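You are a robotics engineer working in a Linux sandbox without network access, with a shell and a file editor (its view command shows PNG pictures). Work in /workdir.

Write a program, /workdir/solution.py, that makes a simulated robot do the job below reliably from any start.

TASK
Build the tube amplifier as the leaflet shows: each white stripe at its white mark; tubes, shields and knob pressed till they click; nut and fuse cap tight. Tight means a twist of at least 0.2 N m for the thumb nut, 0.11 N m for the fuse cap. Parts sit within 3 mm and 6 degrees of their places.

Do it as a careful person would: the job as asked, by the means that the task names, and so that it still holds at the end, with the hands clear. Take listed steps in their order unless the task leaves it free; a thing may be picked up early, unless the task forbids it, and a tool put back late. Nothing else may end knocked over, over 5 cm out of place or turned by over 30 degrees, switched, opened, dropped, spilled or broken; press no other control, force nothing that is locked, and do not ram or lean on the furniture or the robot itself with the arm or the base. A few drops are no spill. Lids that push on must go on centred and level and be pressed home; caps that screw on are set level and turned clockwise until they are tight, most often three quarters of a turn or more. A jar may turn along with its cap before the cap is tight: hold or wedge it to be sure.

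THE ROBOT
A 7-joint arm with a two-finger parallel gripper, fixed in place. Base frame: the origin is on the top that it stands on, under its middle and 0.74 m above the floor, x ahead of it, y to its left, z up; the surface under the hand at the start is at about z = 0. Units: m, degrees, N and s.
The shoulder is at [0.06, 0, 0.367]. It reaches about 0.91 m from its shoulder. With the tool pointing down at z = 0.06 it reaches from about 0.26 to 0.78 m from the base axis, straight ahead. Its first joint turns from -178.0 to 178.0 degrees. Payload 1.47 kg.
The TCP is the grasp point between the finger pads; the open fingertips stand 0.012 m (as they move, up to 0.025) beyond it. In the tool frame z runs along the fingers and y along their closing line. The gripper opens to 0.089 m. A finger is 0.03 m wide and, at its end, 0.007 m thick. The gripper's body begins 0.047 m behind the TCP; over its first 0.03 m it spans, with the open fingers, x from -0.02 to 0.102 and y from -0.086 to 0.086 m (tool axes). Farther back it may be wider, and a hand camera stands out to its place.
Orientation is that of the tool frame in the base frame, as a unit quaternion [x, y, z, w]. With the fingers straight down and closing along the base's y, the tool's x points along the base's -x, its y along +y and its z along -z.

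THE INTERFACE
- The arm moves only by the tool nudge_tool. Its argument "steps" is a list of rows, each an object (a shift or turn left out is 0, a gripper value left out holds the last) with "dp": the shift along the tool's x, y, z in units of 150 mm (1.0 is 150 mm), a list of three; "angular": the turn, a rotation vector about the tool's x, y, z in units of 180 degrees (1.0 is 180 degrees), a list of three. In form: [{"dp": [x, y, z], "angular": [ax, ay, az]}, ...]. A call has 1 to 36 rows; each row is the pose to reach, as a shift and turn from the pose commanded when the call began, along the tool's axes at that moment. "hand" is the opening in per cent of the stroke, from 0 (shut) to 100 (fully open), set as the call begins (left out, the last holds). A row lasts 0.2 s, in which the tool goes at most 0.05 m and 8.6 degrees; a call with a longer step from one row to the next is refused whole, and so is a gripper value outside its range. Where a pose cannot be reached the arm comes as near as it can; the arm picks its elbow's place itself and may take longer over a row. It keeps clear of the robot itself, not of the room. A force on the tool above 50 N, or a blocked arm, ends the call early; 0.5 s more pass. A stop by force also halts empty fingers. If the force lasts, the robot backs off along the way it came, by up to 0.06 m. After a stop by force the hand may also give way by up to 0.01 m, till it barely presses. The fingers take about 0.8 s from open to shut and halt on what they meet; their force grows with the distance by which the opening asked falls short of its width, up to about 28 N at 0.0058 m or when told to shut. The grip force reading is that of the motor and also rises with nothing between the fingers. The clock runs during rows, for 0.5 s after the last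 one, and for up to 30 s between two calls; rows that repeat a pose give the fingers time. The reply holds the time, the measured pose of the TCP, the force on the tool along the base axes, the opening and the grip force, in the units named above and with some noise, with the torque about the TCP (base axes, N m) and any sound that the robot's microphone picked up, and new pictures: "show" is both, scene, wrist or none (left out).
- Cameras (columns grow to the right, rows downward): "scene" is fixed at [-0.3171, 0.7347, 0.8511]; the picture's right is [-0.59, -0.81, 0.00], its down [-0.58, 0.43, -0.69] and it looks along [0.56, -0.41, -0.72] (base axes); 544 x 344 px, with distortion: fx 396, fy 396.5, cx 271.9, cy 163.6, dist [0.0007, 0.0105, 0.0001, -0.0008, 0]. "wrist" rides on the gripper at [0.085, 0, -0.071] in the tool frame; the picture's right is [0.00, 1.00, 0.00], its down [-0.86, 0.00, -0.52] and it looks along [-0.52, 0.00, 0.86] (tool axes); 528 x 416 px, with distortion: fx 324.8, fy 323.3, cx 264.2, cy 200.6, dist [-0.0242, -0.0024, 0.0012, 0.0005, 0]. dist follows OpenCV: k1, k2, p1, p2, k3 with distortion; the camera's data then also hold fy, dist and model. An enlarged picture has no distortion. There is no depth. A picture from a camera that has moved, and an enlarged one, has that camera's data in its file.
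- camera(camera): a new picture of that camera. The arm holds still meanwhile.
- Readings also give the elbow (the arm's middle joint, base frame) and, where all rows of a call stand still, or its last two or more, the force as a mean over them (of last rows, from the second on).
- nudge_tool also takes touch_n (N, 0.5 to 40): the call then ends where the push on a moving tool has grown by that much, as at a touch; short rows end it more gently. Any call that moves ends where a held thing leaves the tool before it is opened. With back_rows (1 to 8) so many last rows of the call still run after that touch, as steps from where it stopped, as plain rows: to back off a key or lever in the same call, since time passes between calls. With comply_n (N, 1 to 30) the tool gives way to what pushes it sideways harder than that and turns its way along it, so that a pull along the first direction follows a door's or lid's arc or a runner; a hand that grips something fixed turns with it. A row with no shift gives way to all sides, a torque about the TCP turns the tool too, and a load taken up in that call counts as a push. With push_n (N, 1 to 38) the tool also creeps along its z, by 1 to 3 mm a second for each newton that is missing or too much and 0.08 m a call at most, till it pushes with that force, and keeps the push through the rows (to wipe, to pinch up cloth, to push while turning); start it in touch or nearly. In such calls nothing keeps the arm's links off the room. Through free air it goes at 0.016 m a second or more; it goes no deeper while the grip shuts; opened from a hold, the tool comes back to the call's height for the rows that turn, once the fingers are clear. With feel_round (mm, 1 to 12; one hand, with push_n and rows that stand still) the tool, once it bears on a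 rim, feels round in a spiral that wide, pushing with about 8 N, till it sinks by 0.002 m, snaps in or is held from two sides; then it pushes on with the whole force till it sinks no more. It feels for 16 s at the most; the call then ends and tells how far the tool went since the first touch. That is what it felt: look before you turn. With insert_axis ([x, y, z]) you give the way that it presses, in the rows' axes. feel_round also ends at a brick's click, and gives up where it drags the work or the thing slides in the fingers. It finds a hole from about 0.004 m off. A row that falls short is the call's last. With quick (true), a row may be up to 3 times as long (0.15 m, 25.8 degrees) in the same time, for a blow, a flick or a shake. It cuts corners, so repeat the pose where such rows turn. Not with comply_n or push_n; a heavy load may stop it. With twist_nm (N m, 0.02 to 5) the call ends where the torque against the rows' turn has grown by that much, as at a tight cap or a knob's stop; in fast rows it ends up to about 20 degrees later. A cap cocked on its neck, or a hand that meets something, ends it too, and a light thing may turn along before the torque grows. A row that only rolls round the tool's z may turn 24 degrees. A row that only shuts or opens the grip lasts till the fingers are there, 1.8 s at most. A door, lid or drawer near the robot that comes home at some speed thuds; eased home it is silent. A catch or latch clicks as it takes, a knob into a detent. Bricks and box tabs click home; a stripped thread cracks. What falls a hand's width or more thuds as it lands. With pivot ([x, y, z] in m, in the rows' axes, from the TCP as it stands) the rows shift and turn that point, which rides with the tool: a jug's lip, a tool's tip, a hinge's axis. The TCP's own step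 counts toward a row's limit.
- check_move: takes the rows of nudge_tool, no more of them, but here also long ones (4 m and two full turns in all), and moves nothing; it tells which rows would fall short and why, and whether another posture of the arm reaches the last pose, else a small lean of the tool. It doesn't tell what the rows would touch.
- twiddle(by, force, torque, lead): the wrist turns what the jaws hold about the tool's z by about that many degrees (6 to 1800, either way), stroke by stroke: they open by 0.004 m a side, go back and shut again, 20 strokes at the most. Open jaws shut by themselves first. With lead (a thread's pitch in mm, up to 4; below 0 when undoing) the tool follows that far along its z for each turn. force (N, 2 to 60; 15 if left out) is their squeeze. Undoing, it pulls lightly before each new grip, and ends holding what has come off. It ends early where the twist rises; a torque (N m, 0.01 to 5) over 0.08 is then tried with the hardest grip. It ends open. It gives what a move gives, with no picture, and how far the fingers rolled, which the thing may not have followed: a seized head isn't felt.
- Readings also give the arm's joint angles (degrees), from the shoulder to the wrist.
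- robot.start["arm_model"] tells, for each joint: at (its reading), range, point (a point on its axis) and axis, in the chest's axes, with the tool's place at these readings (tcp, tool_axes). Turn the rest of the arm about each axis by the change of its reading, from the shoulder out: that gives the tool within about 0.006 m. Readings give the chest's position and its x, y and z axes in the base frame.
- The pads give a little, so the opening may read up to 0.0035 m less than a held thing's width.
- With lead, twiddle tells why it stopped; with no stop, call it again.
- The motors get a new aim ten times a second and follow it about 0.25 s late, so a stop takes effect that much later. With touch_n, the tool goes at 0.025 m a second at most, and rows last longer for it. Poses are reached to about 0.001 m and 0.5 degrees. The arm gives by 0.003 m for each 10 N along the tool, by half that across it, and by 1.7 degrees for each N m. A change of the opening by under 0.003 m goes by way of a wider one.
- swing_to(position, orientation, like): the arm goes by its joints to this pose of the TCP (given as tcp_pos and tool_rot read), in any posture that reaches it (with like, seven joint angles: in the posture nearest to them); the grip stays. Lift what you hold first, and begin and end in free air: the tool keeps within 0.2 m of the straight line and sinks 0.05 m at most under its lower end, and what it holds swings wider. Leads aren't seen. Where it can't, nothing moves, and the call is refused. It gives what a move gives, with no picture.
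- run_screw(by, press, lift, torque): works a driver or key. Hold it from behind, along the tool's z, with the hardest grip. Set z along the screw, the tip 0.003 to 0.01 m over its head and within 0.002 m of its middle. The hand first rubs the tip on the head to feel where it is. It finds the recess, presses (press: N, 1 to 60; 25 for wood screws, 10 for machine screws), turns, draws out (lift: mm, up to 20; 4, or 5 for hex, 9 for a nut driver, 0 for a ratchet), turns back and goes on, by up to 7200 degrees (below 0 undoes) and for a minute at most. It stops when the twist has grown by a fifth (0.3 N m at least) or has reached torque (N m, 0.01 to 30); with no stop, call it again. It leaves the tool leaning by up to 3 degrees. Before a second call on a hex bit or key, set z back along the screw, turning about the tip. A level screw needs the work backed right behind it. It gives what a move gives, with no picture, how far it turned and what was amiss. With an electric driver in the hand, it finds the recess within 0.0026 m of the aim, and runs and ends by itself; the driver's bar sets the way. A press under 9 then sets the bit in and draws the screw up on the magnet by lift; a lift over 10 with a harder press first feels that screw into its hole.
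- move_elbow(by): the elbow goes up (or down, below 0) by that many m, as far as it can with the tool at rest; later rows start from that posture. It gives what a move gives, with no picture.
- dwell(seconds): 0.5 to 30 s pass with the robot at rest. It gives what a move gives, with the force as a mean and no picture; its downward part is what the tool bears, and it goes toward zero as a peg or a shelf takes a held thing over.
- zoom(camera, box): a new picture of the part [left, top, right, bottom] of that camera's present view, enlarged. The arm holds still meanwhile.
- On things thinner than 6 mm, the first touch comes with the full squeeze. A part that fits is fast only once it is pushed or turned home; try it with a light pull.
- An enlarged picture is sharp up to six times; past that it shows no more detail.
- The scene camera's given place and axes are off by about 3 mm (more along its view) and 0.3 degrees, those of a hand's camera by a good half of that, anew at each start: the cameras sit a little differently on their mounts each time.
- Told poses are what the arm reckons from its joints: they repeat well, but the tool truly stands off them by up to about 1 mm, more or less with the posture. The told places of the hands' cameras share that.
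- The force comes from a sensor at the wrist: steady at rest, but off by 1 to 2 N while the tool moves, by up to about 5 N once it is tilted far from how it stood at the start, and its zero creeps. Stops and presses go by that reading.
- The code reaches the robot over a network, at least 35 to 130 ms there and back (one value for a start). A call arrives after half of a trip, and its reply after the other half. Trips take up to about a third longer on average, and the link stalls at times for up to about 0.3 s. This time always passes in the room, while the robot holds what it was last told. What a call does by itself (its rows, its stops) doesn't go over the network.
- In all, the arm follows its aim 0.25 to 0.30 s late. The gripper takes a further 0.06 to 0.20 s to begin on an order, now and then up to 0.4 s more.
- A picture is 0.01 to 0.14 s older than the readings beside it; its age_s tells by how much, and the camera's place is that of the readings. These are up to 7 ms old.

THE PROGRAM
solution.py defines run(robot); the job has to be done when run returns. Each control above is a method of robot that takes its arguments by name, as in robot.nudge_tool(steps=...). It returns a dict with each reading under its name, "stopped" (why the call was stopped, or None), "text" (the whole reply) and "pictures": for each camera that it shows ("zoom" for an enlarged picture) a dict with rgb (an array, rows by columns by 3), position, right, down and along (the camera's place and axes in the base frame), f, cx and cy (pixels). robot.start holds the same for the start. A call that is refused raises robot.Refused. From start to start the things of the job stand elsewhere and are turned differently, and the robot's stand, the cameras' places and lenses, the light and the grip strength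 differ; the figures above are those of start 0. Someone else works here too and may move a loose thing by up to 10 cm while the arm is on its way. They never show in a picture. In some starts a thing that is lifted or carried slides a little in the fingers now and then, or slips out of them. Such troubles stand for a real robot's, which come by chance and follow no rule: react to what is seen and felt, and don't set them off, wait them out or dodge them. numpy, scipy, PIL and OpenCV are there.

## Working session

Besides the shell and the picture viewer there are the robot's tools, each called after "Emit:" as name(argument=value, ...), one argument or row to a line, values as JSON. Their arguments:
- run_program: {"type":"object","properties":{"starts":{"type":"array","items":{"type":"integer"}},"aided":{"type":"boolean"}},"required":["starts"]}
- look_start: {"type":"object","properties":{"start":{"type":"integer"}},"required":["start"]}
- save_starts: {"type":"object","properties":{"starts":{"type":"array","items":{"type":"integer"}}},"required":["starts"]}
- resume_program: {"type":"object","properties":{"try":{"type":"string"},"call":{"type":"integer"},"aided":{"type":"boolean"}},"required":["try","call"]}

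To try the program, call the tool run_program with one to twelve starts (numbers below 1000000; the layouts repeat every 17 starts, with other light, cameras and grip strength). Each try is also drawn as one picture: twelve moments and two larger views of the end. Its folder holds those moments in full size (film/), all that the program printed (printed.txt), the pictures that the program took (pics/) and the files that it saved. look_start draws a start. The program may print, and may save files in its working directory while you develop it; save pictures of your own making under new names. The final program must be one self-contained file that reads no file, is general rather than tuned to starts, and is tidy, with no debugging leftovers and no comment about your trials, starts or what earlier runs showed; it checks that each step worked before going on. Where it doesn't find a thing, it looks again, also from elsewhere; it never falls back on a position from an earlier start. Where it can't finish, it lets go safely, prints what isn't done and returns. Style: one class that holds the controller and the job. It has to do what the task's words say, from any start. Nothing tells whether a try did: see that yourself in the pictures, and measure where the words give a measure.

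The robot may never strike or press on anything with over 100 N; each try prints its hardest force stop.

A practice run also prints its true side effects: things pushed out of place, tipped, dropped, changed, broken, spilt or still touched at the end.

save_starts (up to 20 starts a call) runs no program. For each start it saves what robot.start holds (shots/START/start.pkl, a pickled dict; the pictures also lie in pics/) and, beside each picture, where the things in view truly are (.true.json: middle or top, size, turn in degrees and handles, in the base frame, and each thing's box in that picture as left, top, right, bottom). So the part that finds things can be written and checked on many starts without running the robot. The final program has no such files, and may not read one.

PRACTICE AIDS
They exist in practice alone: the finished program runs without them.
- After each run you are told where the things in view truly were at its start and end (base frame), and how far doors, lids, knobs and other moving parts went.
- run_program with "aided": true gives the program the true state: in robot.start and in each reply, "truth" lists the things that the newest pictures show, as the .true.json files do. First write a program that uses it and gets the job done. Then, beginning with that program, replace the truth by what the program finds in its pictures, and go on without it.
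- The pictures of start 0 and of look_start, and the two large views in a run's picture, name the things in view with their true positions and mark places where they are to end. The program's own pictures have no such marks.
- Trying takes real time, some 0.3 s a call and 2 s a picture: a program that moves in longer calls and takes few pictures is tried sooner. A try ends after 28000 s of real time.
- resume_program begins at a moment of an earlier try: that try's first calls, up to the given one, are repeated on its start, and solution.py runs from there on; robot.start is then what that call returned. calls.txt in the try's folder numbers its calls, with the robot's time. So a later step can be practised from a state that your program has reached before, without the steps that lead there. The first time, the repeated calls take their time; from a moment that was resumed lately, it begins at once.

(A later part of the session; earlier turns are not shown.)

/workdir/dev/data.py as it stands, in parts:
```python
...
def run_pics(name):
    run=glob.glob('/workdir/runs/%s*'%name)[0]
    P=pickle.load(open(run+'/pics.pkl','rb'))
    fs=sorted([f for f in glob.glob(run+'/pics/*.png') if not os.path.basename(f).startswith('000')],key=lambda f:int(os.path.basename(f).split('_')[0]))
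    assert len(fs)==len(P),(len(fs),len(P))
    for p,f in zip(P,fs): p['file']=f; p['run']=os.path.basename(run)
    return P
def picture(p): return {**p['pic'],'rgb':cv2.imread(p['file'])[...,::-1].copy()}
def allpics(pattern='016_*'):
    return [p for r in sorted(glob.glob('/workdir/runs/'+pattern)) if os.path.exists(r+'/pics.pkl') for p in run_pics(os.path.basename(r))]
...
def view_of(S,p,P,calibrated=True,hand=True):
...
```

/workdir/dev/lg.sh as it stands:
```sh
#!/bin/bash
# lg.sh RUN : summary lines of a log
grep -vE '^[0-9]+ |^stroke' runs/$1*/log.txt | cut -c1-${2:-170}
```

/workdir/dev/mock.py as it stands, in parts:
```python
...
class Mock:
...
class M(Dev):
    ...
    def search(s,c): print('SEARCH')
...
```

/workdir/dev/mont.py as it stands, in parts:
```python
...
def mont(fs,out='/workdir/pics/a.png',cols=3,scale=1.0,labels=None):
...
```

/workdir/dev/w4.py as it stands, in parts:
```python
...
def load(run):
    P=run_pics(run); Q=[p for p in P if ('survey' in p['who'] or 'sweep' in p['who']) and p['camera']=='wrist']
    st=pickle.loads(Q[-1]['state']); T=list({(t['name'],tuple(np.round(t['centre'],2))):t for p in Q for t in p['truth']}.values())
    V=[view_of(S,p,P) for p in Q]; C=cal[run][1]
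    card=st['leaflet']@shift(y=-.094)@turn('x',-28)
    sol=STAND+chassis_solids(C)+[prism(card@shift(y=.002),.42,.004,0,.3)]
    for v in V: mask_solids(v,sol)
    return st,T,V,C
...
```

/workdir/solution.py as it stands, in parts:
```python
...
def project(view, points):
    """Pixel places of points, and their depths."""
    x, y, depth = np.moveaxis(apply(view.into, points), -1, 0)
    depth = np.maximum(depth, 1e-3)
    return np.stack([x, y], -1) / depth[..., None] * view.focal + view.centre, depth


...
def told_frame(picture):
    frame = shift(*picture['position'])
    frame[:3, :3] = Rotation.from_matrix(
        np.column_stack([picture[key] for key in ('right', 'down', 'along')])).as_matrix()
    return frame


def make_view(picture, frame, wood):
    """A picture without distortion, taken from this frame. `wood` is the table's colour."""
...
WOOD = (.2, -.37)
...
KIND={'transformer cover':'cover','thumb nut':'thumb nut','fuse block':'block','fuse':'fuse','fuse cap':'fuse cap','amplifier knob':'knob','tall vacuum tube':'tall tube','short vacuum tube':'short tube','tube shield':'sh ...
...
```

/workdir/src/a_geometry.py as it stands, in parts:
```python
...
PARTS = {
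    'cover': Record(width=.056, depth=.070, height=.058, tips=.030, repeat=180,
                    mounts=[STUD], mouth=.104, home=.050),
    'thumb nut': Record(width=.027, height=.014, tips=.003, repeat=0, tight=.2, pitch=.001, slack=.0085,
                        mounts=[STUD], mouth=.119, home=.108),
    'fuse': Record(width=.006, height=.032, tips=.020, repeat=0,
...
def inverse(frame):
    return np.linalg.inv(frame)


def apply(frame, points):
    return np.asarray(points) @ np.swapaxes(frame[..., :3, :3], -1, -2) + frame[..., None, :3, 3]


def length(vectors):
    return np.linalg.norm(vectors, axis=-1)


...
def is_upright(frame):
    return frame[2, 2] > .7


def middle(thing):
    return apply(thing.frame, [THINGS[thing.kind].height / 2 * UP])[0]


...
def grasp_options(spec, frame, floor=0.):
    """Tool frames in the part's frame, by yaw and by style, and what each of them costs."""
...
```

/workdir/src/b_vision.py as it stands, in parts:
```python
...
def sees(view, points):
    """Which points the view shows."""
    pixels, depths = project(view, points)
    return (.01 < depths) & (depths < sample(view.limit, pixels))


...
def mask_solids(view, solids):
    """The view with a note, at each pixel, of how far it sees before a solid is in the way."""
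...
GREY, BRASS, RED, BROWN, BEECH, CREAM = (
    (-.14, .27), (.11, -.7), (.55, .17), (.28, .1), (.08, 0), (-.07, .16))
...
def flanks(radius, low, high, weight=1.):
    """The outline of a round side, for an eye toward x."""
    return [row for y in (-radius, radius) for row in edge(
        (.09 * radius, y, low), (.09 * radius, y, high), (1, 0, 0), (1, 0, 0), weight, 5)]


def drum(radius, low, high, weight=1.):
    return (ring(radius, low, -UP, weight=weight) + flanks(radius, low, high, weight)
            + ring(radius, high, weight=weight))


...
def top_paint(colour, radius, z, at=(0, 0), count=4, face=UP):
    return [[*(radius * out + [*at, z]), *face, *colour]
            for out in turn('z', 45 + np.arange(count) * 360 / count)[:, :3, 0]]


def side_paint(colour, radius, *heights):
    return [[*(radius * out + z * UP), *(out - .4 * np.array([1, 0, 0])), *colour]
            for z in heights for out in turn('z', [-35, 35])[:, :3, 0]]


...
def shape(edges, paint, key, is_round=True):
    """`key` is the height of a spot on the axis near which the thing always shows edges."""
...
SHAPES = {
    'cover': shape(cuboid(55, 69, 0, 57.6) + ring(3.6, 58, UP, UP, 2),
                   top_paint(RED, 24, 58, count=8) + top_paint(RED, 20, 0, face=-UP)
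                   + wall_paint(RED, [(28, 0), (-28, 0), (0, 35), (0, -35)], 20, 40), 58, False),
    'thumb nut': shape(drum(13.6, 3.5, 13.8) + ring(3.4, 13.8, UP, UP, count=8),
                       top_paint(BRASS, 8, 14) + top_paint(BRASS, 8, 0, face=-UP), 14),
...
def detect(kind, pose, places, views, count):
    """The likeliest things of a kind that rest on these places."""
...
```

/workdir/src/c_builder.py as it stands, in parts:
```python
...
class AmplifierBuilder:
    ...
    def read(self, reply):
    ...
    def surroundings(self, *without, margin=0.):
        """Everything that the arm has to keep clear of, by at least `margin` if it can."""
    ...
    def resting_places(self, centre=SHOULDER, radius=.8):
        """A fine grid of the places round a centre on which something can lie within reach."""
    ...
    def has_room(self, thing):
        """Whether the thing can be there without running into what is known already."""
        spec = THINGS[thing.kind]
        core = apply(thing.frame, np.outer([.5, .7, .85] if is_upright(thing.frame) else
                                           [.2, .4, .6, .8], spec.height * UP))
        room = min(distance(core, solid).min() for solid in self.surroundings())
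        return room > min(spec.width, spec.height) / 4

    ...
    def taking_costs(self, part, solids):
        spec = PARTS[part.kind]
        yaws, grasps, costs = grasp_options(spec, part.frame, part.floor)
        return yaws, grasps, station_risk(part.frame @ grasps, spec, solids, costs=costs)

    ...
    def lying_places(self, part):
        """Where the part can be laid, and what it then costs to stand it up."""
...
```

Emit:
run_program(
  starts=[119,123,127,130,132,134],
  aided=true,
)

```text
start 119: the program ran to its end; ended at 611 s after 414 calls; force stops 0; side effects: none; picture: runs/026_start119/film.png
truly, at the start (base frame, m): amplifier chassis middle [0.233, 0.184, 0.06], turned -87.0 degrees; transformer cover middle [0.38, -0.014, 0.029], turned 85.0 degrees; tall vacuum tube middle [0.339, 0.482, 0.056], turned -97.0 degrees; tall vacuum tube middle [0.157, 0.433, 0.017], turned 83.0 degrees; short vacuum tube middle [0.313, 0.417, 0.042], turned -87.0 degrees; short vacuum tube middle [0.133, 0.564, 0.037], turned -153.0 degrees; tube shield middle [0.342, 0.583, 0.039], turned 92.0 degrees; tube shield middle [0.457, 0.631, 0.039], turned -106.0 degrees; thumb nut middle [0.28, -0.239, 0.007], turned 95.0 degrees; fuse cap middle [0.256, -0.151, 0.013], turned -167.0 degrees; amplifier knob middle [0.282, -0.012, 0.009], turned 125.0 degrees; tube holder middle [0.294, 0.463, 0.009], turned -112.0 degrees
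truly, at the end (base frame, m): amplifier chassis middle [0.233, 0.184, 0.06], turned -87.0 degrees; transformer cover middle [0.38, -0.014, 0.029], turned 85.0 degrees; tall vacuum tube middle [0.339, 0.482, 0.056], turned -97.0 degrees; tall vacuum tube middle [0.157, 0.433, 0.017], turned 83.0 degrees; short vacuum tube middle [0.313, 0.417, 0.042], turned -87.0 degrees; short vacuum tube middle [0.133, 0.564, 0.037], turned -153.0 degrees; tube shield middle [0.342, 0.583, 0.039], turned 92.0 degrees; tube shield middle [0.457, 0.631, 0.039], turned -106.0 degrees; thumb nut middle [0.28, -0.239, 0.007], turned 95.0 degrees; fuse cap middle [0.328, -0.157, 0.013], turned -162.0 degrees; amplifier knob middle [0.278, -0.015, 0.009], turned 129.0 degrees; fuse block middle [0.249, -0.096, 0.007], turned -88.0 degrees; leaflet middle [0.545, 0.209, 0.133], turned -91.0 degrees; tube holder middle [0.294, 0.463, 0.009], turned -112.0 degrees
All knob 141
fuse cap: it slipped out of the fingers
All fuse cap 177
fuse: there is no way to take it
fuse: there is no way to take it
fuse: there is no way to take it
Not fuse 196
cpu 105 MB 403 calls 414 pics 125 robot time 611.2

start 123: the program ran to its end; ended at 869 s after 551 calls; force stops 0; side effects: none; picture: runs/026_start123/film.png
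truly, at the start (base frame, m): amplifier chassis middle [0.255, 0.085, 0.06], turned -97.0 degrees; transformer cover middle [0.249, -0.284, 0.029], turned 113.0 degrees; tall vacuum tube middle [0.34, 0.37, 0.056], turned -74.0 degrees; tall vacuum tube middle [0.271, 0.299, 0.056], turned -109.0 degrees; short vacuum tube middle [0.341, 0.3, 0.042], turned -64.0 degrees; short vacuum tube middle [0.212, 0.524, 0.037], turned -96.0 degrees; tube shield middle [0.169, 0.334, 0.039], turned 80.0 degrees; tube shield middle [0.245, 0.457, 0.039], turned -4.0 degrees; thumb nut middle [0.258, -0.109, 0.007], turned -155.0 degrees; amplifier knob middle [0.447, -0.181, 0.009], turned 53.0 degrees; leaflet middle [0.516, 0.184, 0.133], turned -92.0 degrees; tube holder middle [0.306, 0.335, 0.009], turned -89.0 degrees
truly, at the end (base frame, m): amplifier chassis middle [0.255, 0.085, 0.06], turned -97.0 degrees; transformer cover middle [0.249, -0.284, 0.029], turned 113.0 degrees; tall vacuum tube middle [0.34, 0.37, 0.056], turned -74.0 degrees; tall vacuum tube middle [0.271, 0.299, 0.056], turned -109.0 degrees; short vacuum tube middle [0.341, 0.3, 0.042], turned -64.0 degrees; short vacuum tube middle [0.212, 0.524, 0.037], turned -96.0 degrees; tube shield middle [0.169, 0.334, 0.039], turned 80.0 degrees; tube shield middle [0.245, 0.457, 0.039], turned -4.0 degrees; thumb nut middle [0.258, -0.109, 0.007], turned -155.0 degrees; fuse cap middle [0.059, 0.468, 0.013], turned 161.0 degrees; amplifier knob middle [0.446, -0.182, 0.009], turned 46.0 degrees; fuse block middle [0.313, -0.179, 0.007], turned -76.0 degrees; leaflet middle [0.519, 0.192, 0.133], turned -92.0 degrees; tube holder middle [0.306, 0.335, 0.009], turned -89.0 degrees
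All knob 303
All fuse cap 251
fuse: there is no way to take it
fuse: there is no way to take it
fuse: there is no way to take it
Not fuse 220
cpu 227 MB 436 calls 551 pics 157 robot time 868.5

start 127: the program ran to its end; ended at 483 s after 300 calls; force stops 0; side effects: none; picture: runs/026_start127/film.png
truly, at the start (base frame, m): amplifier chassis middle [0.284, -0.035, 0.06], turned -130.0 degrees; transformer cover middle [0.24, -0.452, 0.029], turned -60.0 degrees; tall vacuum tube middle [0.6, 0.258, 0.017], turned -81.0 degrees; tall vacuum tube middle [0.4, 0.127, 0.017], turned 29.0 degrees; short vacuum tube middle [0.593, 0.013, 0.037], turned -10.0 degrees; short vacuum tube middle [0.461, 0.235, 0.015], turned 65.0 degrees; tube shield middle [0.489, -0.042, 0.039], turned 151.0 degrees; tube shield middle [0.707, 0.011, 0.039], turned 115.0 degrees; thumb nut middle [0.194, -0.223, 0.007], turned 138.0 degrees; fuse cap middle [0.335, -0.172, 0.013], turned -76.0 degrees; amplifier knob middle [0.225, -0.318, 0.009], turned -61.0 degrees; tube holder middle [0.544, 0.127, 0.009], turned -133.0 degrees
truly, at the end (base frame, m): amplifier chassis middle [0.284, -0.035, 0.06], turned -130.0 degrees; transformer cover middle [0.24, -0.452, 0.029], turned -60.0 degrees; tall vacuum tube middle [0.6, 0.258, 0.017], turned -81.0 degrees; tall vacuum tube middle [0.4, 0.127, 0.017], turned 29.0 degrees; short vacuum tube middle [0.593, 0.013, 0.037], turned -10.0 degrees; short vacuum tube middle [0.461, 0.235, 0.015], turned 65.0 degrees; tube shield middle [0.489, -0.042, 0.039], turned 151.0 degrees; tube shield middle [0.707, 0.011, 0.039], turned 115.0 degrees; thumb nut middle [0.194, -0.223, 0.007], turned 138.0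 degrees; fuse cap middle [0.27, -0.199, 0.013], turned -59.0 degrees; amplifier knob middle [0.221, -0.314, 0.009], turned -63.0 degrees; fuse block middle [0.121, -0.279, 0.007], turned -158.0 degrees; leaflet middle [0.558, -0.233, 0.133], turned -135.0 degrees
All knob 115
fuse cap: there is no way to take it
fuse cap: there is no way to take it
fuse cap: there is no way to take it
Not fuse cap 264
cpu 149 MB 408 calls 300 pics 91 robot time 482.5

start 130: the program ran to its end; ended at 565 s after 380 calls; force stops 0; side effects: none; picture: runs/026_start130/film.png
truly, at the start (base frame, m): amplifier chassis middle [0.239, 0.187, 0.06], turned -94.0 degrees; transformer cover middle [0.392, 0.024, 0.029], turned 58.0 degrees; tall vacuum tube middle [0.34, 0.551, 0.056], turned -60.0 degrees; tall vacuum tube middle [0.155, 0.485, 0.017], turned -60.0 degrees; short vacuum tube middle [0.336, 0.379, 0.037], turned -153.0 degrees; short vacuum tube middle [0.183, 0.59, 0.037], turned 78.0 degrees; tube shield middle [0.456, 0.483, 0.039], turned -134.0 degrees; tube shield middle [0.091, 0.662, 0.039], turned -43.0 degrees; thumb nut middle [0.382, -0.07, 0.007], turned -158.0 degrees; fuse cap middle [0.463, -0.09, 0.013], turned 11.0 degrees; tube holder middle [0.315, 0.508, 0.009], turned -75.0 degrees
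truly, at the end (base frame, m): amplifier chassis middle [0.239, 0.187, 0.06], turned -94.0 degrees; transformer cover middle [0.392, 0.024, 0.029], turned 58.0 degrees; tall vacuum tube middle [0.34, 0.551, 0.056], turned -60.0 degrees; tall vacuum tube middle [0.155, 0.485, 0.017], turned -60.0 degrees; short vacuum tube middle [0.336, 0.379, 0.037], turned -153.0 degrees; short vacuum tube middle [0.183, 0.59, 0.037], turned 78.0 degrees; tube shield middle [0.456, 0.483, 0.039], turned -134.0 degrees; tube shield middle [0.091, 0.662, 0.039], turned -43.0 degrees; thumb nut middle [0.382, -0.07, 0.007], turned -158.0 degrees; fuse cap middle [0.464, -0.093, 0.013], turned 13.0 degrees; amplifier knob middle [0.255, -0.165, 0.009], turned 140.0 degrees; leaflet middle [0.556, 0.2, 0.133], turned -90.0 degrees; fuse block middle [0.29, -0.041, 0.007], turned -111.0 degrees; tube holder middle [0.315, 0.508, 0.009], turned -75.0 degrees
All knob 148
All fuse cap 107
fuse: there is no way to take it
fuse: there is no way to take it
fuse: there is no way to take it
Not fuse 224
cpu 131 MB 405 calls 380 pics 111 robot time 565.1

start 132: the program ran to its end; ended at 1039 s after 692 calls; force stops 0; side effects: none; picture: runs/026_start132/film.png
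truly, at the start (base frame, m): amplifier chassis middle [0.272, -0.058, 0.06], turned -126.0 degrees; transformer cover middle [0.15, -0.367, 0.029], turned 97.0 degrees; tall vacuum tube middle [0.616, 0.166, 0.017], turned 134.0 degrees; tall vacuum tube middle [0.524, -0.105, 0.017], turned -42.0 degrees; short vacuum tube middle [0.645, 0.093, 0.015], turned 57.0 degrees; short vacuum tube middle [0.412, 0.154, 0.037], turned 123.0 degrees; tube shield middle [0.594, 0.26, 0.039], turned -50.0 degrees; tube shield middle [0.639, -0.023, 0.039], turned 116.0 degrees; thumb nut middle [0.091, -0.447, 0.007], turned 147.0 degrees; fuse cap middle [0.328, -0.201, 0.013], turned -104.0 degrees; amplifier knob middle [-0.016, -0.299, 0.009], turned -84.0 degrees; leaflet middle [0.522, -0.268, 0.133], turned -135.0 degrees; tube holder middle [0.509, 0.092, 0.009], turned -133.0 degrees
truly, at the end (base frame, m): amplifier chassis middle [0.272, -0.058, 0.06], turned -126.0 degrees; transformer cover middle [0.204, -0.238, 0.028], turned -61.0 degrees; tall vacuum tube middle [0.616, 0.166, 0.017], turned 134.0 degrees; tall vacuum tube middle [0.524, -0.105, 0.017], turned -42.0 degrees; short vacuum tube middle [0.645, 0.093, 0.015], turned 57.0 degrees; short vacuum tube middle [0.412, 0.154, 0.037], turned 123.0 degrees; tube shield middle [0.594, 0.26, 0.039], turned -50.0 degrees; tube shield middle [0.639, -0.023, 0.039], turned 116.0 degrees; thumb nut middle [0.091, -0.447, 0.007], turned 147.0 degrees; fuse cap middle [0.329, -0.2, 0.013], turned -103.0 degrees; amplifier knob middle [0.403, 0.388, 0.009], turned -45.0 degrees; fuse block middle [0.096, -0.282, 0.007], turned -161.0 degrees; leaflet middle [0.522, -0.268, 0.133], turned -135.0 degrees
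All knob 292
All fuse cap 103
fuse: the fingers did not close on it
All fuse 271
cover: there is no way to take it
cover: there is no way to take it
cover: there is no way to take it
Not cover 279
cpu 196 MB 418 calls 692 pics 178 robot time 1038.5

start 134: the program ran to its end; ended at 782 s after 508 calls; force stops 0; side effects: none; picture: runs/026_start134/film.png
truly, at the start (base frame, m): amplifier chassis middle [0.292, 0.134, 0.06], turned -23.0 degrees; transformer cover middle [0.342, -0.189, 0.029], turned -23.0 degrees; fuse middle [0.482, -0.005, 0.016], turned -30.0 degrees; tall vacuum tube middle [0.105, 0.525, 0.017], turned 136.0 degrees; tall vacuum tube middle [0.092, 0.278, 0.017], turned -7.0 degrees; short vacuum tube middle [0.126, 0.374, 0.037], turned 35.0 degrees; short vacuum tube middle [0.13, 0.463, 0.037], turned 101.0 degrees; tube shield middle [-0.057, 0.411, 0.039], turned -62.0 degrees; tube shield middle [-0.006, 0.47, 0.039], turned 142.0 degrees; thumb nut middle [0.544, -0.051, 0.007], turned -43.0 degrees; fuse cap middle [0.52, 0.049, 0.013], turned 8.0 degrees; leaflet middle [0.474, 0.312, 0.133], turned -46.0 degrees; fuse block middle [0.482, -0.005, 0.007], turned -30.0 degrees
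truly, at the end (base frame, m): amplifier chassis middle [0.292, 0.134, 0.06], turned -23.0 degrees; transformer cover middle [0.342, -0.189, 0.029], turned -23.0 degrees; tall vacuum tube middle [0.105, 0.525, 0.017], turned 136.0 degrees; tall vacuum tube middle [0.092, 0.278, 0.017], turned -7.0 degrees; short vacuum tube middle [0.126, 0.374, 0.037], turned 35.0 degrees; short vacuum tube middle [0.13, 0.463, 0.037], turned 101.0 degrees; tube shield middle [-0.057, 0.411, 0.039], turned -62.0 degrees; tube shield middle [-0.006, 0.47, 0.039], turned 142.0 degrees; fuse cap middle [0.189, -0.28, 0.013], turned -18.0 degrees; amplifier knob middle [0.478, -0.242, 0.009], turned 173.0 degrees; leaflet middle [0.474, 0.312, 0.133], turned -46.0 degrees; fuse block middle [0.481, -0.005, 0.007], turned -30.0 degrees; tube holder middle [-0.016, 0.249, 0.009], turned -9.0 degrees
All knob 133
All fuse cap 330
fuse: there is no way to take it
fuse: there is no way to take it
fuse: there is no way to take it
Not fuse 209
cpu 174 MB 423 calls 508 pics 143 robot time 782.2
```

```bash
cd /workdir; for k in 119 132; do echo "#### $k"; dev/lg.sh 026_start$k 130 | grep -v "^place\|^chassis\|^stripe\|^grip stripe" | uniq -c | sed 's/^ *1 //; s/  */ /g' | awk '!(/plan.*None/ && seen[$0]++>1)' | head -70; done
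```

```text
#### 119
stock []
inspect knob [0.6581 0.6621] 0.93 [ 1.0547 -0.4136 0. ] [0. 0. 1.]
 truth knob True tilt 0 mine 0 err [ 0.8 -0.1 0. ]
===== knob [ 0.2828 -0.0121 0. ] upright
plan 4.3/25
DROP knob -0.04 [ 0.282 -0.0183 0.1159] 149.1
 knob: it slipped out of the fingers
search 0.13 6 []
inspect knob [0.7016 0.697 ] 0.99 [0.5566 0.4514 0. ] [0. 0. 1.]
 truth knob True tilt 0 mine 0 err [0.8 0.1 0. ]
===== knob [ 0.2788 -0.0149 0. ] upright
plan 4.4/25
GOT knob 229.7
grip knob 0.36 [ 0. 0. -1.] [0. 0. 0.]
All knob 141
inspect fuse cap [0.72 0.5771] 0.84 [ 0.0275 -0.4778 0. ] [0. 0. 1.]
 truth fuse cap True tilt 0 mine 0 err [ 0.3 0.6 -0.5]
===== fuse cap [ 0.2563 -0.1504 0. ] upright
plan 5.2/25
 fuse cap: the fingers did not close on it
search 0.13 6 []
inspect fuse cap [0.7407 0.6694] 0.87 [0.0516 0.0534 0. ] [0. 0. 1.]
 truth fuse cap True tilt 0 mine 0 err [ 0.4 -0.4 -0.5]
===== fuse cap [ 0.3304 -0.1604 0. ] upright
plan 5.2/25
DROP fuse cap -0.3 [ 0.3355 -0.1597 0.0826] 336.7
fuse cap: it slipped out of the fingers
search 0.13 4 []
inspect fuse cap [0.7247 0.6343] 0.85 [ 0.6408 -0.0231 0. ] [0. 0. 1.]
 truth fuse cap True tilt 0 mine 0 err [ 0. -0.6 -0.5]
===== fuse cap [ 0.328 -0.1576 0. ] upright
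plan 5.2/25
GOT fuse cap 407.0
grip fuse cap 0.38 [ 0. 0. -0.5] [-0. -0. 0.]
All fuse cap 177
inspect fuse [0.3647 0.3428] 1.08 [ 1.0038 -0.1399 0. ] [0. 0. 1.]
 truth fuse True tilt 0 mine 0 err [ 0.1 -0.1 0. ]
===== fuse [ 0.2491 -0.0961 0. ] upright
plan 2.2/16
DROP fuse 0.37 [ 0.3482 -0.0622 0.1771] 438.4
 fuse: it slipped out of the fingers
search 0.13 6 []
inspect fuse [0.2743 0.2 ] 0.79 [-28.3837 -7.0233 -3. ] [0. 0. 1.]
===== fuse [0.2863 0.1265 0.051 ] upright
plan None
plan stand fuse None
plan None
plan stand fuse None
fuse: there is no way to take it
search 0.13 6 []
inspect fuse [0.1601 0.6333] 0.72 [-31.5435 -1.7062 0. ] [0. 0. 1.]
===== fuse [0.2548 0.1248 0.051 ] upright
fuse: there is no way to take it
search 0.13 6 []
inspect fuse [0.1121 0.9333] 0.75 [31.8852 10.4195 0. ] [0. 0. 1.]
===== fuse [0.2866 0.1352 0.051 ] upright
fuse: there is no way to take it
Not fuse 196
#### 132
stock ['thumb nut']
inspect knob [0.6427 0.5268] 0.88 [-0.1026 0.1436 0. ] [0. 0. 1.]
 truth knob True tilt 0 mine 0 err [ 0.1 -0.9 0. ]
===== knob [-0.0159 -0.2999 0. ] upright
plan 8.4/16
DROP knob -0.04 [-0.0116 -0.2998 0.1164] 147.6
 knob: it slipped out of the fingers
search 0.13 5 ['thumb nut']
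search 0.3 11 []
inspect knob [0.5401 0.4766] 0.75 [-16.5273 6.0534 0. ] [ 0.94 -0.34 -0. ]
 truth knob True tilt 90 mine 90 err [ 0.1 -0.4 -0.5]
===== knob [ 0.0056 -0.1543 0.0155] lying
plan stand knob None
plan lay knob 6.2/90
grip knob 0.42 [-0.5 0. 1. ] [ 0. -0. -0.]
inspect knob [0.5088 0.5323] 0.72 [ 0.0503 -1.2432 -7. ] [-0.32 0.95 -0. ]
 truth knob True tilt 90 mine 90 err [0.4 0.7 0.5]
===== knob [0.4723 0.3112 0.0155] lying
plan stand knob 1.2/55
grip knob 0.52 [-0.5 0. 0.5] [ 0. -0. -0.]
inspect knob [0.6403 0.6252] 0.9 [ 0.2978 -0.1977 0. ] [0. 0. 1.]
 truth knob True tilt 0 mine 0 err [0.5 0.8 0. ]
===== knob [0.4035 0.3888 0. ] upright
plan 4.5/25
GOT knob 378.6
grip knob 0.34 [ 0. 0. -0.5] [-0. -0. -0.]
All knob 292
inspect fuse cap [0.6851 0.5339] 0.79 [0.1707 0.5026 0. ] [0. 0. 1.]
 truth fuse cap True tilt 0 mine 0 err [ 0.6 0.4 -0.5]
===== fuse cap [ 0.3286 -0.2006 0. ] upright
plan 5.9/25
DROP fuse cap -0.3 [ 0.3334 -0.1993 0.0828] 410.8
 fuse cap: it slipped out of the fingers
search 0.13 5 []
inspect fuse cap [0.7447 0.5929] 0.86 [0.0513 0.2235 0. ] [0. 0. 1.]
 truth fuse cap True tilt 0 mine 0 err [ 0.9 -0.3 -0.5]
===== fuse cap [ 0.3289 -0.2003 0. ] upright
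plan 5.9/25
GOT fuse cap 481.6
grip fuse cap 0.36 [0. 0. 0.] [-0. 0. 0.]
All fuse cap 103
inspect fuse [0.3592 0.3756] 1.09 [-0.0975 -0.2316 0. ] [0. 0. 1.]
 truth fuse True tilt 0 mine 0 err [ 0.2 -1. 0. ]
===== fuse [ 0.0962 -0.283 0. ] upright
plan 2.8/25
DROP fuse 0.37 [ 0.1456 -0.2517 0.2216] 516.4
 fuse: it slipped out of the fingers
search 0.13 6 []
inspect fuse [0.4241 0.8546] 1.49 [-14.1577 -28.3576 0. ] [ 0.45 0.89 -0. ]
 truth fuse True tilt 90 mine 90 err [ 0.4 -0.4 0. ]
===== fuse [ 0.1292 -0.2807 0.003 ] lying
plan stand fuse None
plan lay fuse 2.4/90
grip fuse 0.32 [0. 0. 0.5] [0. 0. 0.]
inspect fuse [0.4778 0.8809] 1.63 [-1.0909 0.6699 -7. ] [-0.62 0.79 -0. ]
 truth fuse True tilt 90 mine 90 err [-0.5 1. -0. ]
===== fuse [0.2813 0.3383 0.003 ] lying
plan stand fuse 4.4/45
fuse: the fingers did not close on it
search 0.13 4 []
inspect fuse [0.4654 0.9011] 1.61 [0.1052 0.2736 0. ] [ 0.73 -0.68 -0. ]
 truth fuse True tilt 90 mine 90 err [-0. 1.1 0. ]
===== fuse [0.2632 0.362 0.003 ] lying
plan stand fuse 4.6/45
grip fuse 0.45 [1. 0. 0.] [-0. 0. 0.]
inspect fuse [0.3448 0.6883] 1.21 [-0.8864 -1.1107 0. ] [0. 0. 1.]
 truth fuse True tilt 0 mine 0 err [-0.6 0.6 0. ]
===== fuse [0.2714 0.3496 0. ] upright
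plan 2.8/25
GOT fuse 752.5
```

```bash
cd /workdir; f(){ dev/lg.sh 026_start$1 130 | grep -v "^place\|^chassis\|^stripe\|^grip" | sed 's/  */ /g' | awk '!(/plan.*None/ && seen[$0]++>0)' | sed -n "/DROP $2 -\?[0-9]/,/^\(All\|Not\)/p" | head -${3:-12}; }; for k in 123 130 134; do echo "#### $k"; f $k fuse 11; done; echo 127; f 127 "fuse cap" 9; echo 132;  f 132 cover 9; grep -n "take/grasp" runs/026_start132/log.txt | sed -n '/45/p' | tail -32 | head -22 | cut -c1-170
```

```text
#### 123
DROP fuse 0.37 [ 0.362 -0.1406 0.178 ] 674.6
 fuse: it slipped out of the fingers
search 0.13 6 []
inspect fuse [0.3782 0.097 ] 0.99 [-12.6249 -39.3881 -3. ] [0. 0. 1.]
 truth fuse True tilt 90 mine 0 err [-72.8 106.3 64. ]
===== fuse [ 0.3062 -0.0257 0.051 ] upright
plan None
plan stand fuse None
fuse: there is no way to take it
search 0.13 6 []
inspect fuse [0.2362 0.8701] 1.03 [-50.3703 1.1462 3. ] [ 1. -0.1 0. ]
#### 130
DROP fuse 0.37 [0.3654 0.009 0.176 ] 366.5
 fuse: it slipped out of the fingers
search 0.13 6 []
inspect fuse [0.1395 0.7714] 0.73 [ 22.0028 -32.6867 -3. ] [0. 0. 1.]
 truth fuse True tilt 90 mine 0 err [145.6 115.6 13. ]
===== fuse [0.4886 0.0846 0. ] upright
plan None
plan stand fuse None
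fuse: there is no way to take it
search 0.13 5 []
inspect fuse [0.0881 0.8518] 0.65 [ 37.5062 -29.1552 0. ] [0. 0. 1.]
#### 134
DROP fuse 0.37 [0.4542 0.0178 0.1799] 593.6
 fuse: it slipped out of the fingers
search 0.13 6 []
inspect fuse [0.3028 0.4497] 0.98 [ 8.1288 30.0288 -3. ] [0. 0. 1.]
 truth fuse True tilt 90 mine 0 err [-51.1 83.8 64. ]
===== fuse [0.4109 0.1428 0.051 ] upright
plan None
plan stand fuse None
fuse: there is no way to take it
search 0.13 6 []
inspect fuse [0.4457 0.6667] 1.45 [-16.1178 -3.7069 0. ] [ 0.92 -0.39 0. ]
127
DROP fuse cap -0.3 [ 0.3423 -0.1733 0.082 ] 243.5
 fuse cap: it slipped out of the fingers
search 0.13 6 []
inspect fuse cap [0.6332 0.7069] 0.77 [ 1.5162 -0.5861 25. ] [ 0. -0. -1.]
 truth fuse cap True tilt 180 mine 180 err [ 0.9 -0.7 -0.5]
===== fuse cap [ 0.2709 -0.1997 0.025 ] overturned
plan stand fuse cap None
plan lay fuse cap None
fuse cap: there is no way to take it
132
DROP cover 0.38 [ 0.1909 -0.323 0.2207] 789.1
 cover: it slipped out of the fingers
search 0.13 6 []
inspect cover [0.7634 0.6653] 0.9 [-1.118 -0.4061 0. ] [-0.88 0.48 -0. ]
 truth cover True tilt 90 mine 90 err [0.7 0.3 0. ]
===== cover [ 0.2301 -0.2516 0.028 ] lying
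plan stand cover None
plan lay cover None
cover: there is no way to take it
226:201 set_aside/take/grasp 2  t334 p 455.9 363.5 67.9 F 0.0 -0.2 0.7 Mz 0.0 o43.3 q 53 51 0 88 -30 67 -35 
297:255 fit3/take/grasp 2  t404 p 347.4 -201.1 66.7 F -0.2 0.2 -0.7 Mz 0.04 o37.6 q -29 25 0 133 -17 45 -15 
359:308 fit3/take/grasp 2  t476 p 347.5 -200.9 66.9 F -0.6 -0.1 -0.1 Mz 0.03 o37.6 q -28 25 -1 133 -16 45 -16 
506:431 set_aside/take/grasp 1  t645 p 257.1 368.7 28.8 F -0.1 -1.1 1.1 Mz 0.04 o17.6 q 78 46 -1 110 -38 62 -22 
```

```bash
cd /workdir; cat > dev/w34.py <<'E'
import sys; sys.path[:0]=['/workdir','/workdir/dev']
from mock import *
np.set_printoptions(precision=3,suppress=True,linewidth=220)
for a in sys.argv[1:]:
    run,kind=a.split(':'); P=pickle.load(open(glob.glob('runs/'+run+'*')[0]+'/pics.pkl','rb'))
    r=Mock(0); b=M(r); b.k=0; r.b=b
    for k,v in pickle.loads(P[-1]['state']).items(): setattr(b,k,v)
    part=[t for t in b.loose if t.kind==kind][0]; sol=b.surroundings(part)
    print(a,middle(part),'chassis',apply(inverse(b.chassis),[middle(part)]),'axis',(inverse(b.chassis)@part.frame)[:3,2],[(t.kind,round(length(middle(t)-middle(part)),3)) for t in b.loose if length(middle(t)-middle(part))<.2])
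    yaws,g,c0=grasp_options(PARTS[kind],part.frame,part.floor); sl=np.round(np.degrees(np.arccos(np.clip(-g[0,:,2,2],-1,1))))
    for name,so in [('all',sol),('no loose',b.surroundings(*b.loose))]:
        c=b.taking_costs(part,so)[2]; print(name,{int(s):round(float(c[:,sl==s].min()),1) for s in np.unique(sl)})
    print(b.lying_places(part)[1].round(1))
E
python3 dev/w34.py "026_start127:fuse cap" 026_start132:cover; python3 - <<'E'
import sys; sys.path[:0]=['/workdir','/workdir/dev']
from data import *
import mont
fs=[]
for run,n in (('026_start127',1),('026_start132',1),('026_start119',0),('026_start123',0),('026_start130',0),('026_start134',0)):
    P=run_pics(run); z=[p for p in P if 'measure' in p['who']]; w=[p for p in P if 'sweep' in p['who']]
    if n: fs+=[w[-2]['file'],z[-1]['file']]
    else: fs+=[z[-8]['file'],z[-2]['file']]
mont.GAM=.7; mont.mont(fs,cols=4,scale=.7)
E
```

```text
026_start127:fuse cap [ 0.271 -0.2    0.013] chassis [[0.135 0.095 0.012]] axis [ 0.  0. -1.] [('block', np.float64(0.17)), ('thumb nut', np.float64(0.079)), ('fuse', np.float64(0.17)), ('knob', np.float64(0.124)), ('fuse cap', np.float64(0.0))]
all {45: inf, 55: inf, 65: inf, 78: inf, 90: inf, 105: inf, 125: inf, 135: inf}
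no loose {45: inf, 55: inf, 65: inf, 78: inf, 90: inf, 105: inf, 125: inf, 135: inf}
[0.3 0.  0.  0.3 1.4 0.4 0.2 0.2 0.4 inf 0.4 0.2 0.  0.6 inf 0.3 0.  0.  0.3 0.8]
026_start132:cover [ 0.205 -0.239  0.029] chassis [[0.187 0.051 0.029]] axis [-0. -0. -1.] [('block', np.float64(0.12)), ('fuse cap', np.float64(0.131)), ('cover', np.float64(0.0))]
all {45: inf, 55: inf, 65: inf, 78: inf, 90: inf, 105: inf, 125: inf, 135: 2.3}
no loose {45: inf, 55: inf, 65: inf, 78: inf, 90: inf, 105: inf, 125: inf, 135: 2.3}
[0.5 0.5 0.  0.6 inf 0.9 inf 0.7 0.5 inf inf inf 0.1 0.5 inf 0.4 0.2 0.  0.3 inf]
```

View /workdir/pics/a.png

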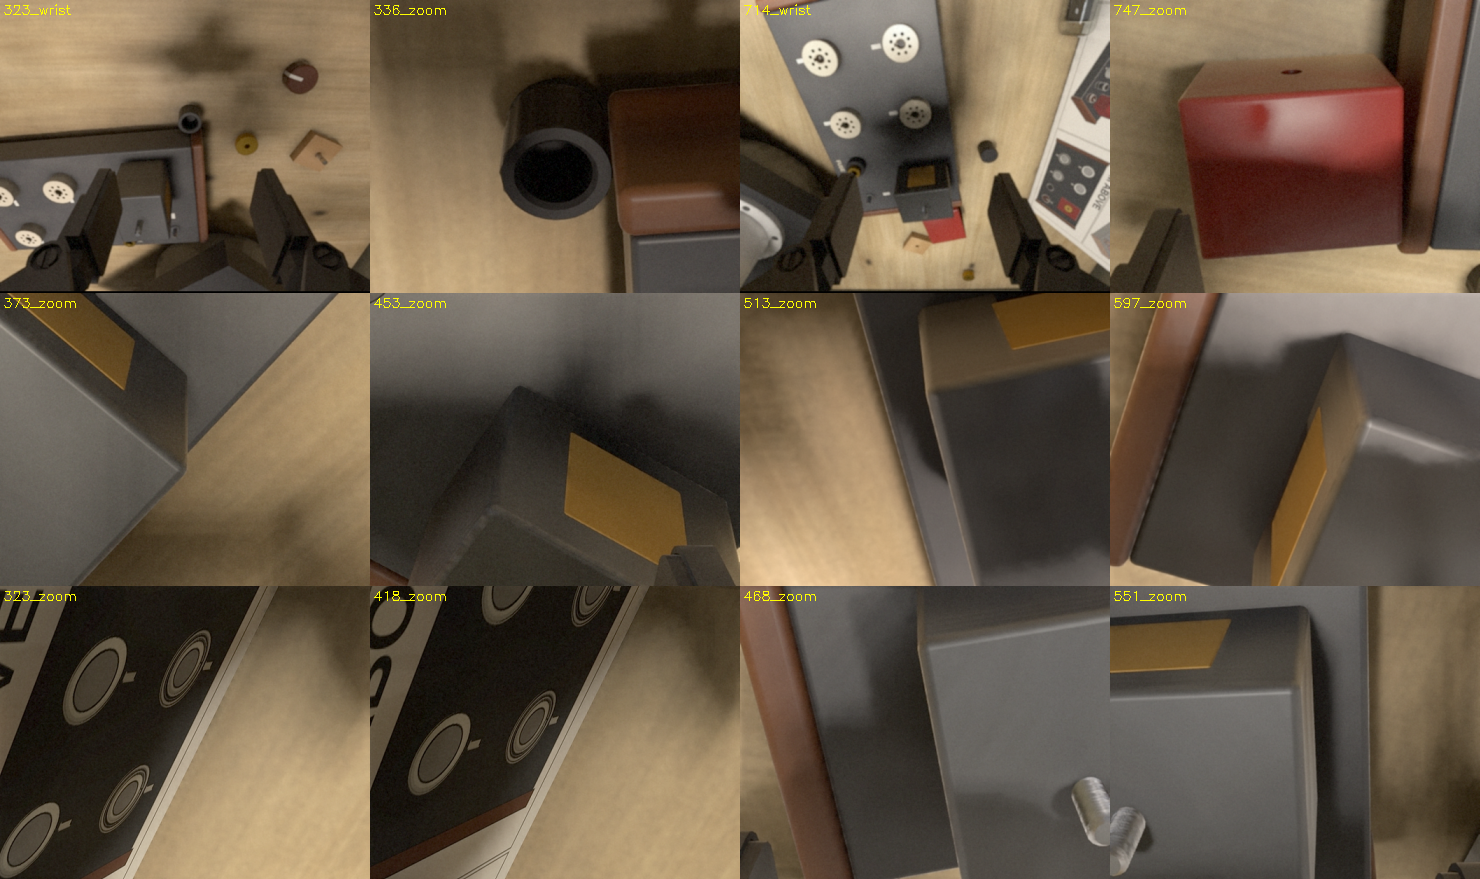

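```bash
cd /workdir; cat > dev/w35.py <<'E'
import sys; sys.path[:0]=['/workdir','/workdir/dev']
import solution as S
from solution import *
from data import *
import mont
ims=[];lab=[]
for pat in ('023_*','026_*'):
  P=allpics(pat); seen={}
  for p in P:
    for t in p['truth']:
        if KIND.get(t['name'])=='fuse' and p['camera']=='wrist' and not p['held'] and (t.get('tilt',0)>10 or abs(t['centre'][2]-.016)>.003):
            key=(p['run'],tuple(np.round(t['centre'],2)),'zoom' in p['file'])
            if seen.get(key,0)>=2: continue
            im=cv2.imread(p['file']); pic=p['pic']; v=S.make_view(picture(p),told_frame(pic),WOOD); (u,),(d,)=project(v,[t['centre']]); r=.03*v.focal[0]/d
            if not (0<u[0]<528 and 0<u[1]<416): continue
            seen[key]=seen.get(key,0)+1
            M=np.array([[80/r,0,80-u[0]*80/r],[0,80/r,80-u[1]*80/r]]); ims.append(cv2.warpAffine(im,M,(160,160))); lab.append('%s %d z%d'%(p['run'][-3:],t['tilt'],t['centre'][2]*1000))
mont.GAM=.75; mont.mont(ims[:40],cols=10,labels=lab); print(len(ims))
E
python3 dev/w35.py; dev/lg.sh 026_start132 130 | sed -n "/DROP cover/,\$p" | grep "inspect\|truth"
```

```text
36
inspect cover [0.7634 0.6653] 0.9 [-1.118  -0.4061  0.    ] [-0.88  0.48 -0.  ]
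  truth cover True tilt 90 mine 90 err [0.7 0.3 0. ]
inspect cover [0.7624 0.676 ] 0.9 [ 0.0121 -0.4981  0.    ] [-0.87  0.49 -0.  ]
  truth cover True tilt 90 mine 90 err [0.8 0.1 0. ]
inspect cover [0.4762 0.8355] 0.64 [-24.8417  13.3978  30.    ] [ 0.  0. -1.]
  truth cover True tilt 90 mine 180 err [ 1.2 -0.7  1. ]
inspect cover [0.7609 0.5943] 0.88 [ 25.1094 -12.8452 -30.    ] [-0.88  0.48 -0.  ]
  truth cover True tilt 90 mine 90 err [0.9 0.3 0. ]
```

View /workdir/pics/a.png

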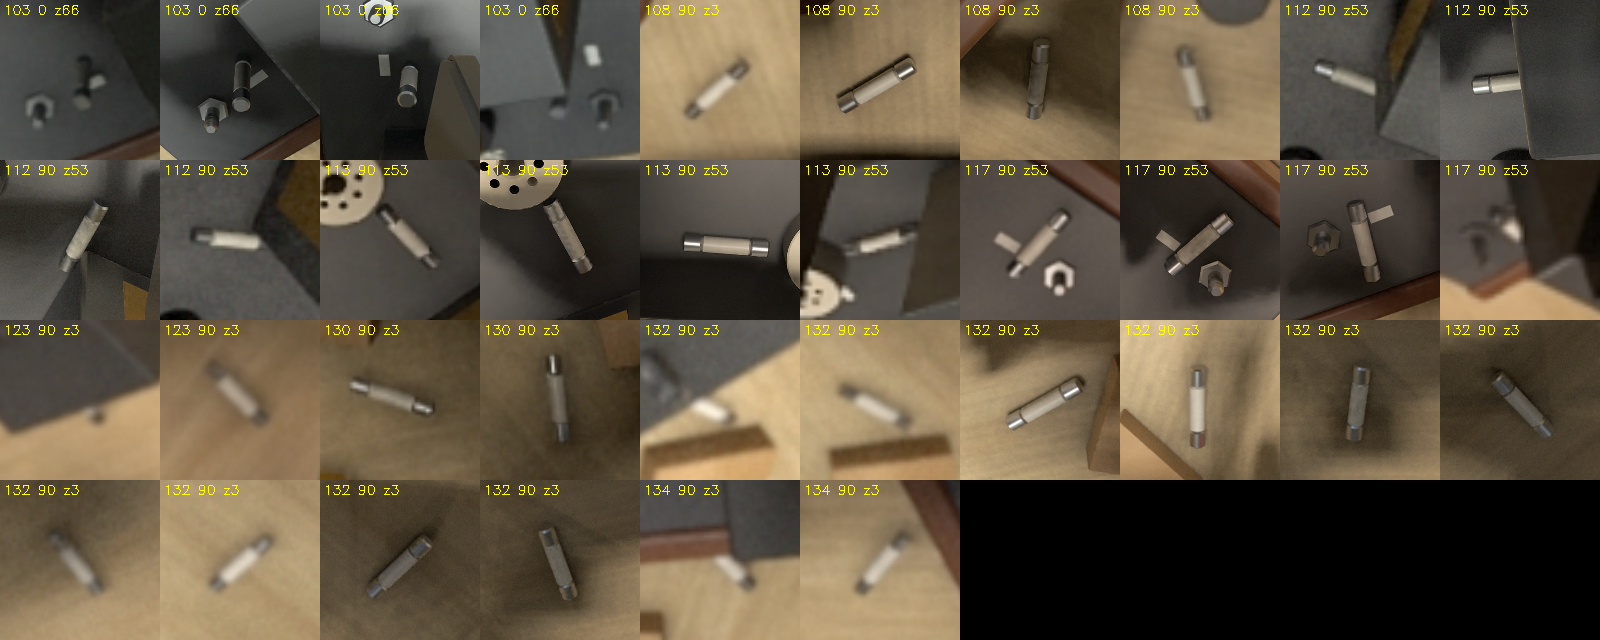

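```bash
cd /workdir; cat > dev/w36.py <<'E'
import sys; sys.path[:0]=['/workdir','/workdir/dev']
from mock import *
np.set_printoptions(precision=2,suppress=True,linewidth=220)
def groups(P,key):
    G=[];last=-9
    for i,p in enumerate(P):
        if key in p['who']:
            if i!=last+1 or (key=='measure' and len(G[-1])==3): G.append([])
            G[-1].append(p); last=i
    return G
base=drum(3.1,.3,6.8)+flanks(2.9,7,25)+drum(3.1,24.9,31.6)
def beyond(w,zs):
    return [[.3,y,z,0,w,0,1,0,0,1,0,0] for y in (-3,3) for z0 in zs for z in (-z0,32+z0)]
paint=top_paint(GREY, 0, 32, count=1) + side_paint(GREY, 2, 10, 20)
forms={'old':shape(base,paint,30),'b5':shape(base+beyond(5,(4,8,12)),paint,30),'b8':shape(base+beyond(8,(4,8,12)),paint,30)}
if __name__=='__main__':
  for run in ('119','123','130','132','134'):
    P=run_pics('026_start'+run); L=open(glob.glob('runs/026_start'+run+'*')[0]+'/log.txt').read().split('DROP fuse 0')[1]; n0=int(re.search(r'\n(\d+) ',L).group(1))
    G=[g for g in groups(P,'sweep') if g[0]['n']>n0][0]
    tr=[t for p in P if p['n']>n0 for t in p['truth'] if KIND.get(t['name'])=='fuse']; c=np.array(tr[0]['centre']) if tr else np.zeros(3)
    r=Mock(0); b=M(r)
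    for k,v in pickle.loads(G[0]['state']).items(): setattr(b,k,v)
    views=[mask_solids(view_of(S,p,P),b.surroundings()) for p in G]; pl=b.resting_places(np.mean([p['tool'][:3,3] for p in G],0),.3)
    print(run,c,'seen in',sum(sees(v,[c])[0] for v in views))
    for name,f in forms.items():
        SHAPES['fuse']=f; T=[t for pose in ('lying','standing') for t in detect('fuse',pose,pl,views,8) if b.has_room(t)]; T.sort(key=likeness,reverse=True)
        print('  ',name,*['%s%s%.2f/%.1f'%('*' if length(middle(t)-c)<.008 else '','s' if is_upright(t.frame) else 'l',*t.scores) for t in T[:8]])
E
python3 dev/w36.py
```

```text
119 [ 0.35 -0.05  0.02] seen in 5
   old l0.30/0.9 s0.21/1.0 s0.19/1.0 s0.21/0.8 s0.18/0.9 s0.13/1.0
   b5 s0.16/0.9 s0.15/0.9 s0.14/0.9 s0.13/0.9 s0.10/1.0
   b8 s0.21/0.9 s0.18/0.9 s0.17/0.9 s0.14/0.9 s0.21/0.0
123 [ 0.38 -0.13  0.  ] seen in 6
   old l0.32/0.9 l0.29/0.9 l0.27/1.0 l0.27/1.0 l0.29/0.9 l0.27/1.0 l0.26/1.0 l0.24/0.9
   b5 s0.23/0.9 s0.22/0.8 s0.13/1.0 s0.13/0.9 s0.11/0.9 s0.11/0.9 s0.12/0.8
   b8 s0.28/0.9 s0.26/0.8 s0.26/0.8 s0.16/0.9 s0.15/0.9 s0.15/0.9 s0.23/0.2
130 [ 0.34 -0.03  0.  ] seen in 5
   old l0.32/0.9 l0.32/0.9 l0.32/0.9 l0.30/0.9 l0.30/0.9 l0.24/0.9 l0.23/0.9 l0.23/0.9
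   b5 s0.22/0.9 s0.19/0.8 s0.19/0.8 s0.16/0.8 s0.12/0.9 s0.13/0.9
   b8 s0.26/0.9 s0.23/0.8 s0.22/0.8 s0.20/0.9 s0.18/0.9 s0.17/0.9 s0.17/0.8
132 [ 0.14 -0.27  0.  ] seen in 5
   old *l0.41/0.9 l0.36/0.9 l0.33/0.9 l0.33/0.9 l0.31/0.9 l0.31/0.9 l0.24/0.9 l0.23/0.9
   b5 s0.21/0.8 s0.16/1.0 s0.14/0.9 s0.16/0.8 s0.12/0.9 s0.13/0.9 s0.12/0.8
   b8 s0.25/0.8 s0.17/0.9 s0.16/0.9 s0.18/0.8 s0.13/0.9 s0.15/0.8 s0.14/0.9
134 [0.46 0.06 0.  ] seen in 6
   old l0.29/0.9 l0.28/0.9 s0.19/0.9 s0.19/0.9 s0.15/0.9 s0.13/0.9
   b5 l0.22/0.9 s0.17/0.9 s0.18/0.8 s0.14/0.9 s0.13/0.9 s0.18/0.6 s0.11/0.9 s0.11/0.8
   b8 s0.20/0.9 s0.21/0.8 s0.18/0.9 s0.15/0.9 s0.15/0.9 s0.21/0.6 s0.14/0.9 s0.15/0.8
```

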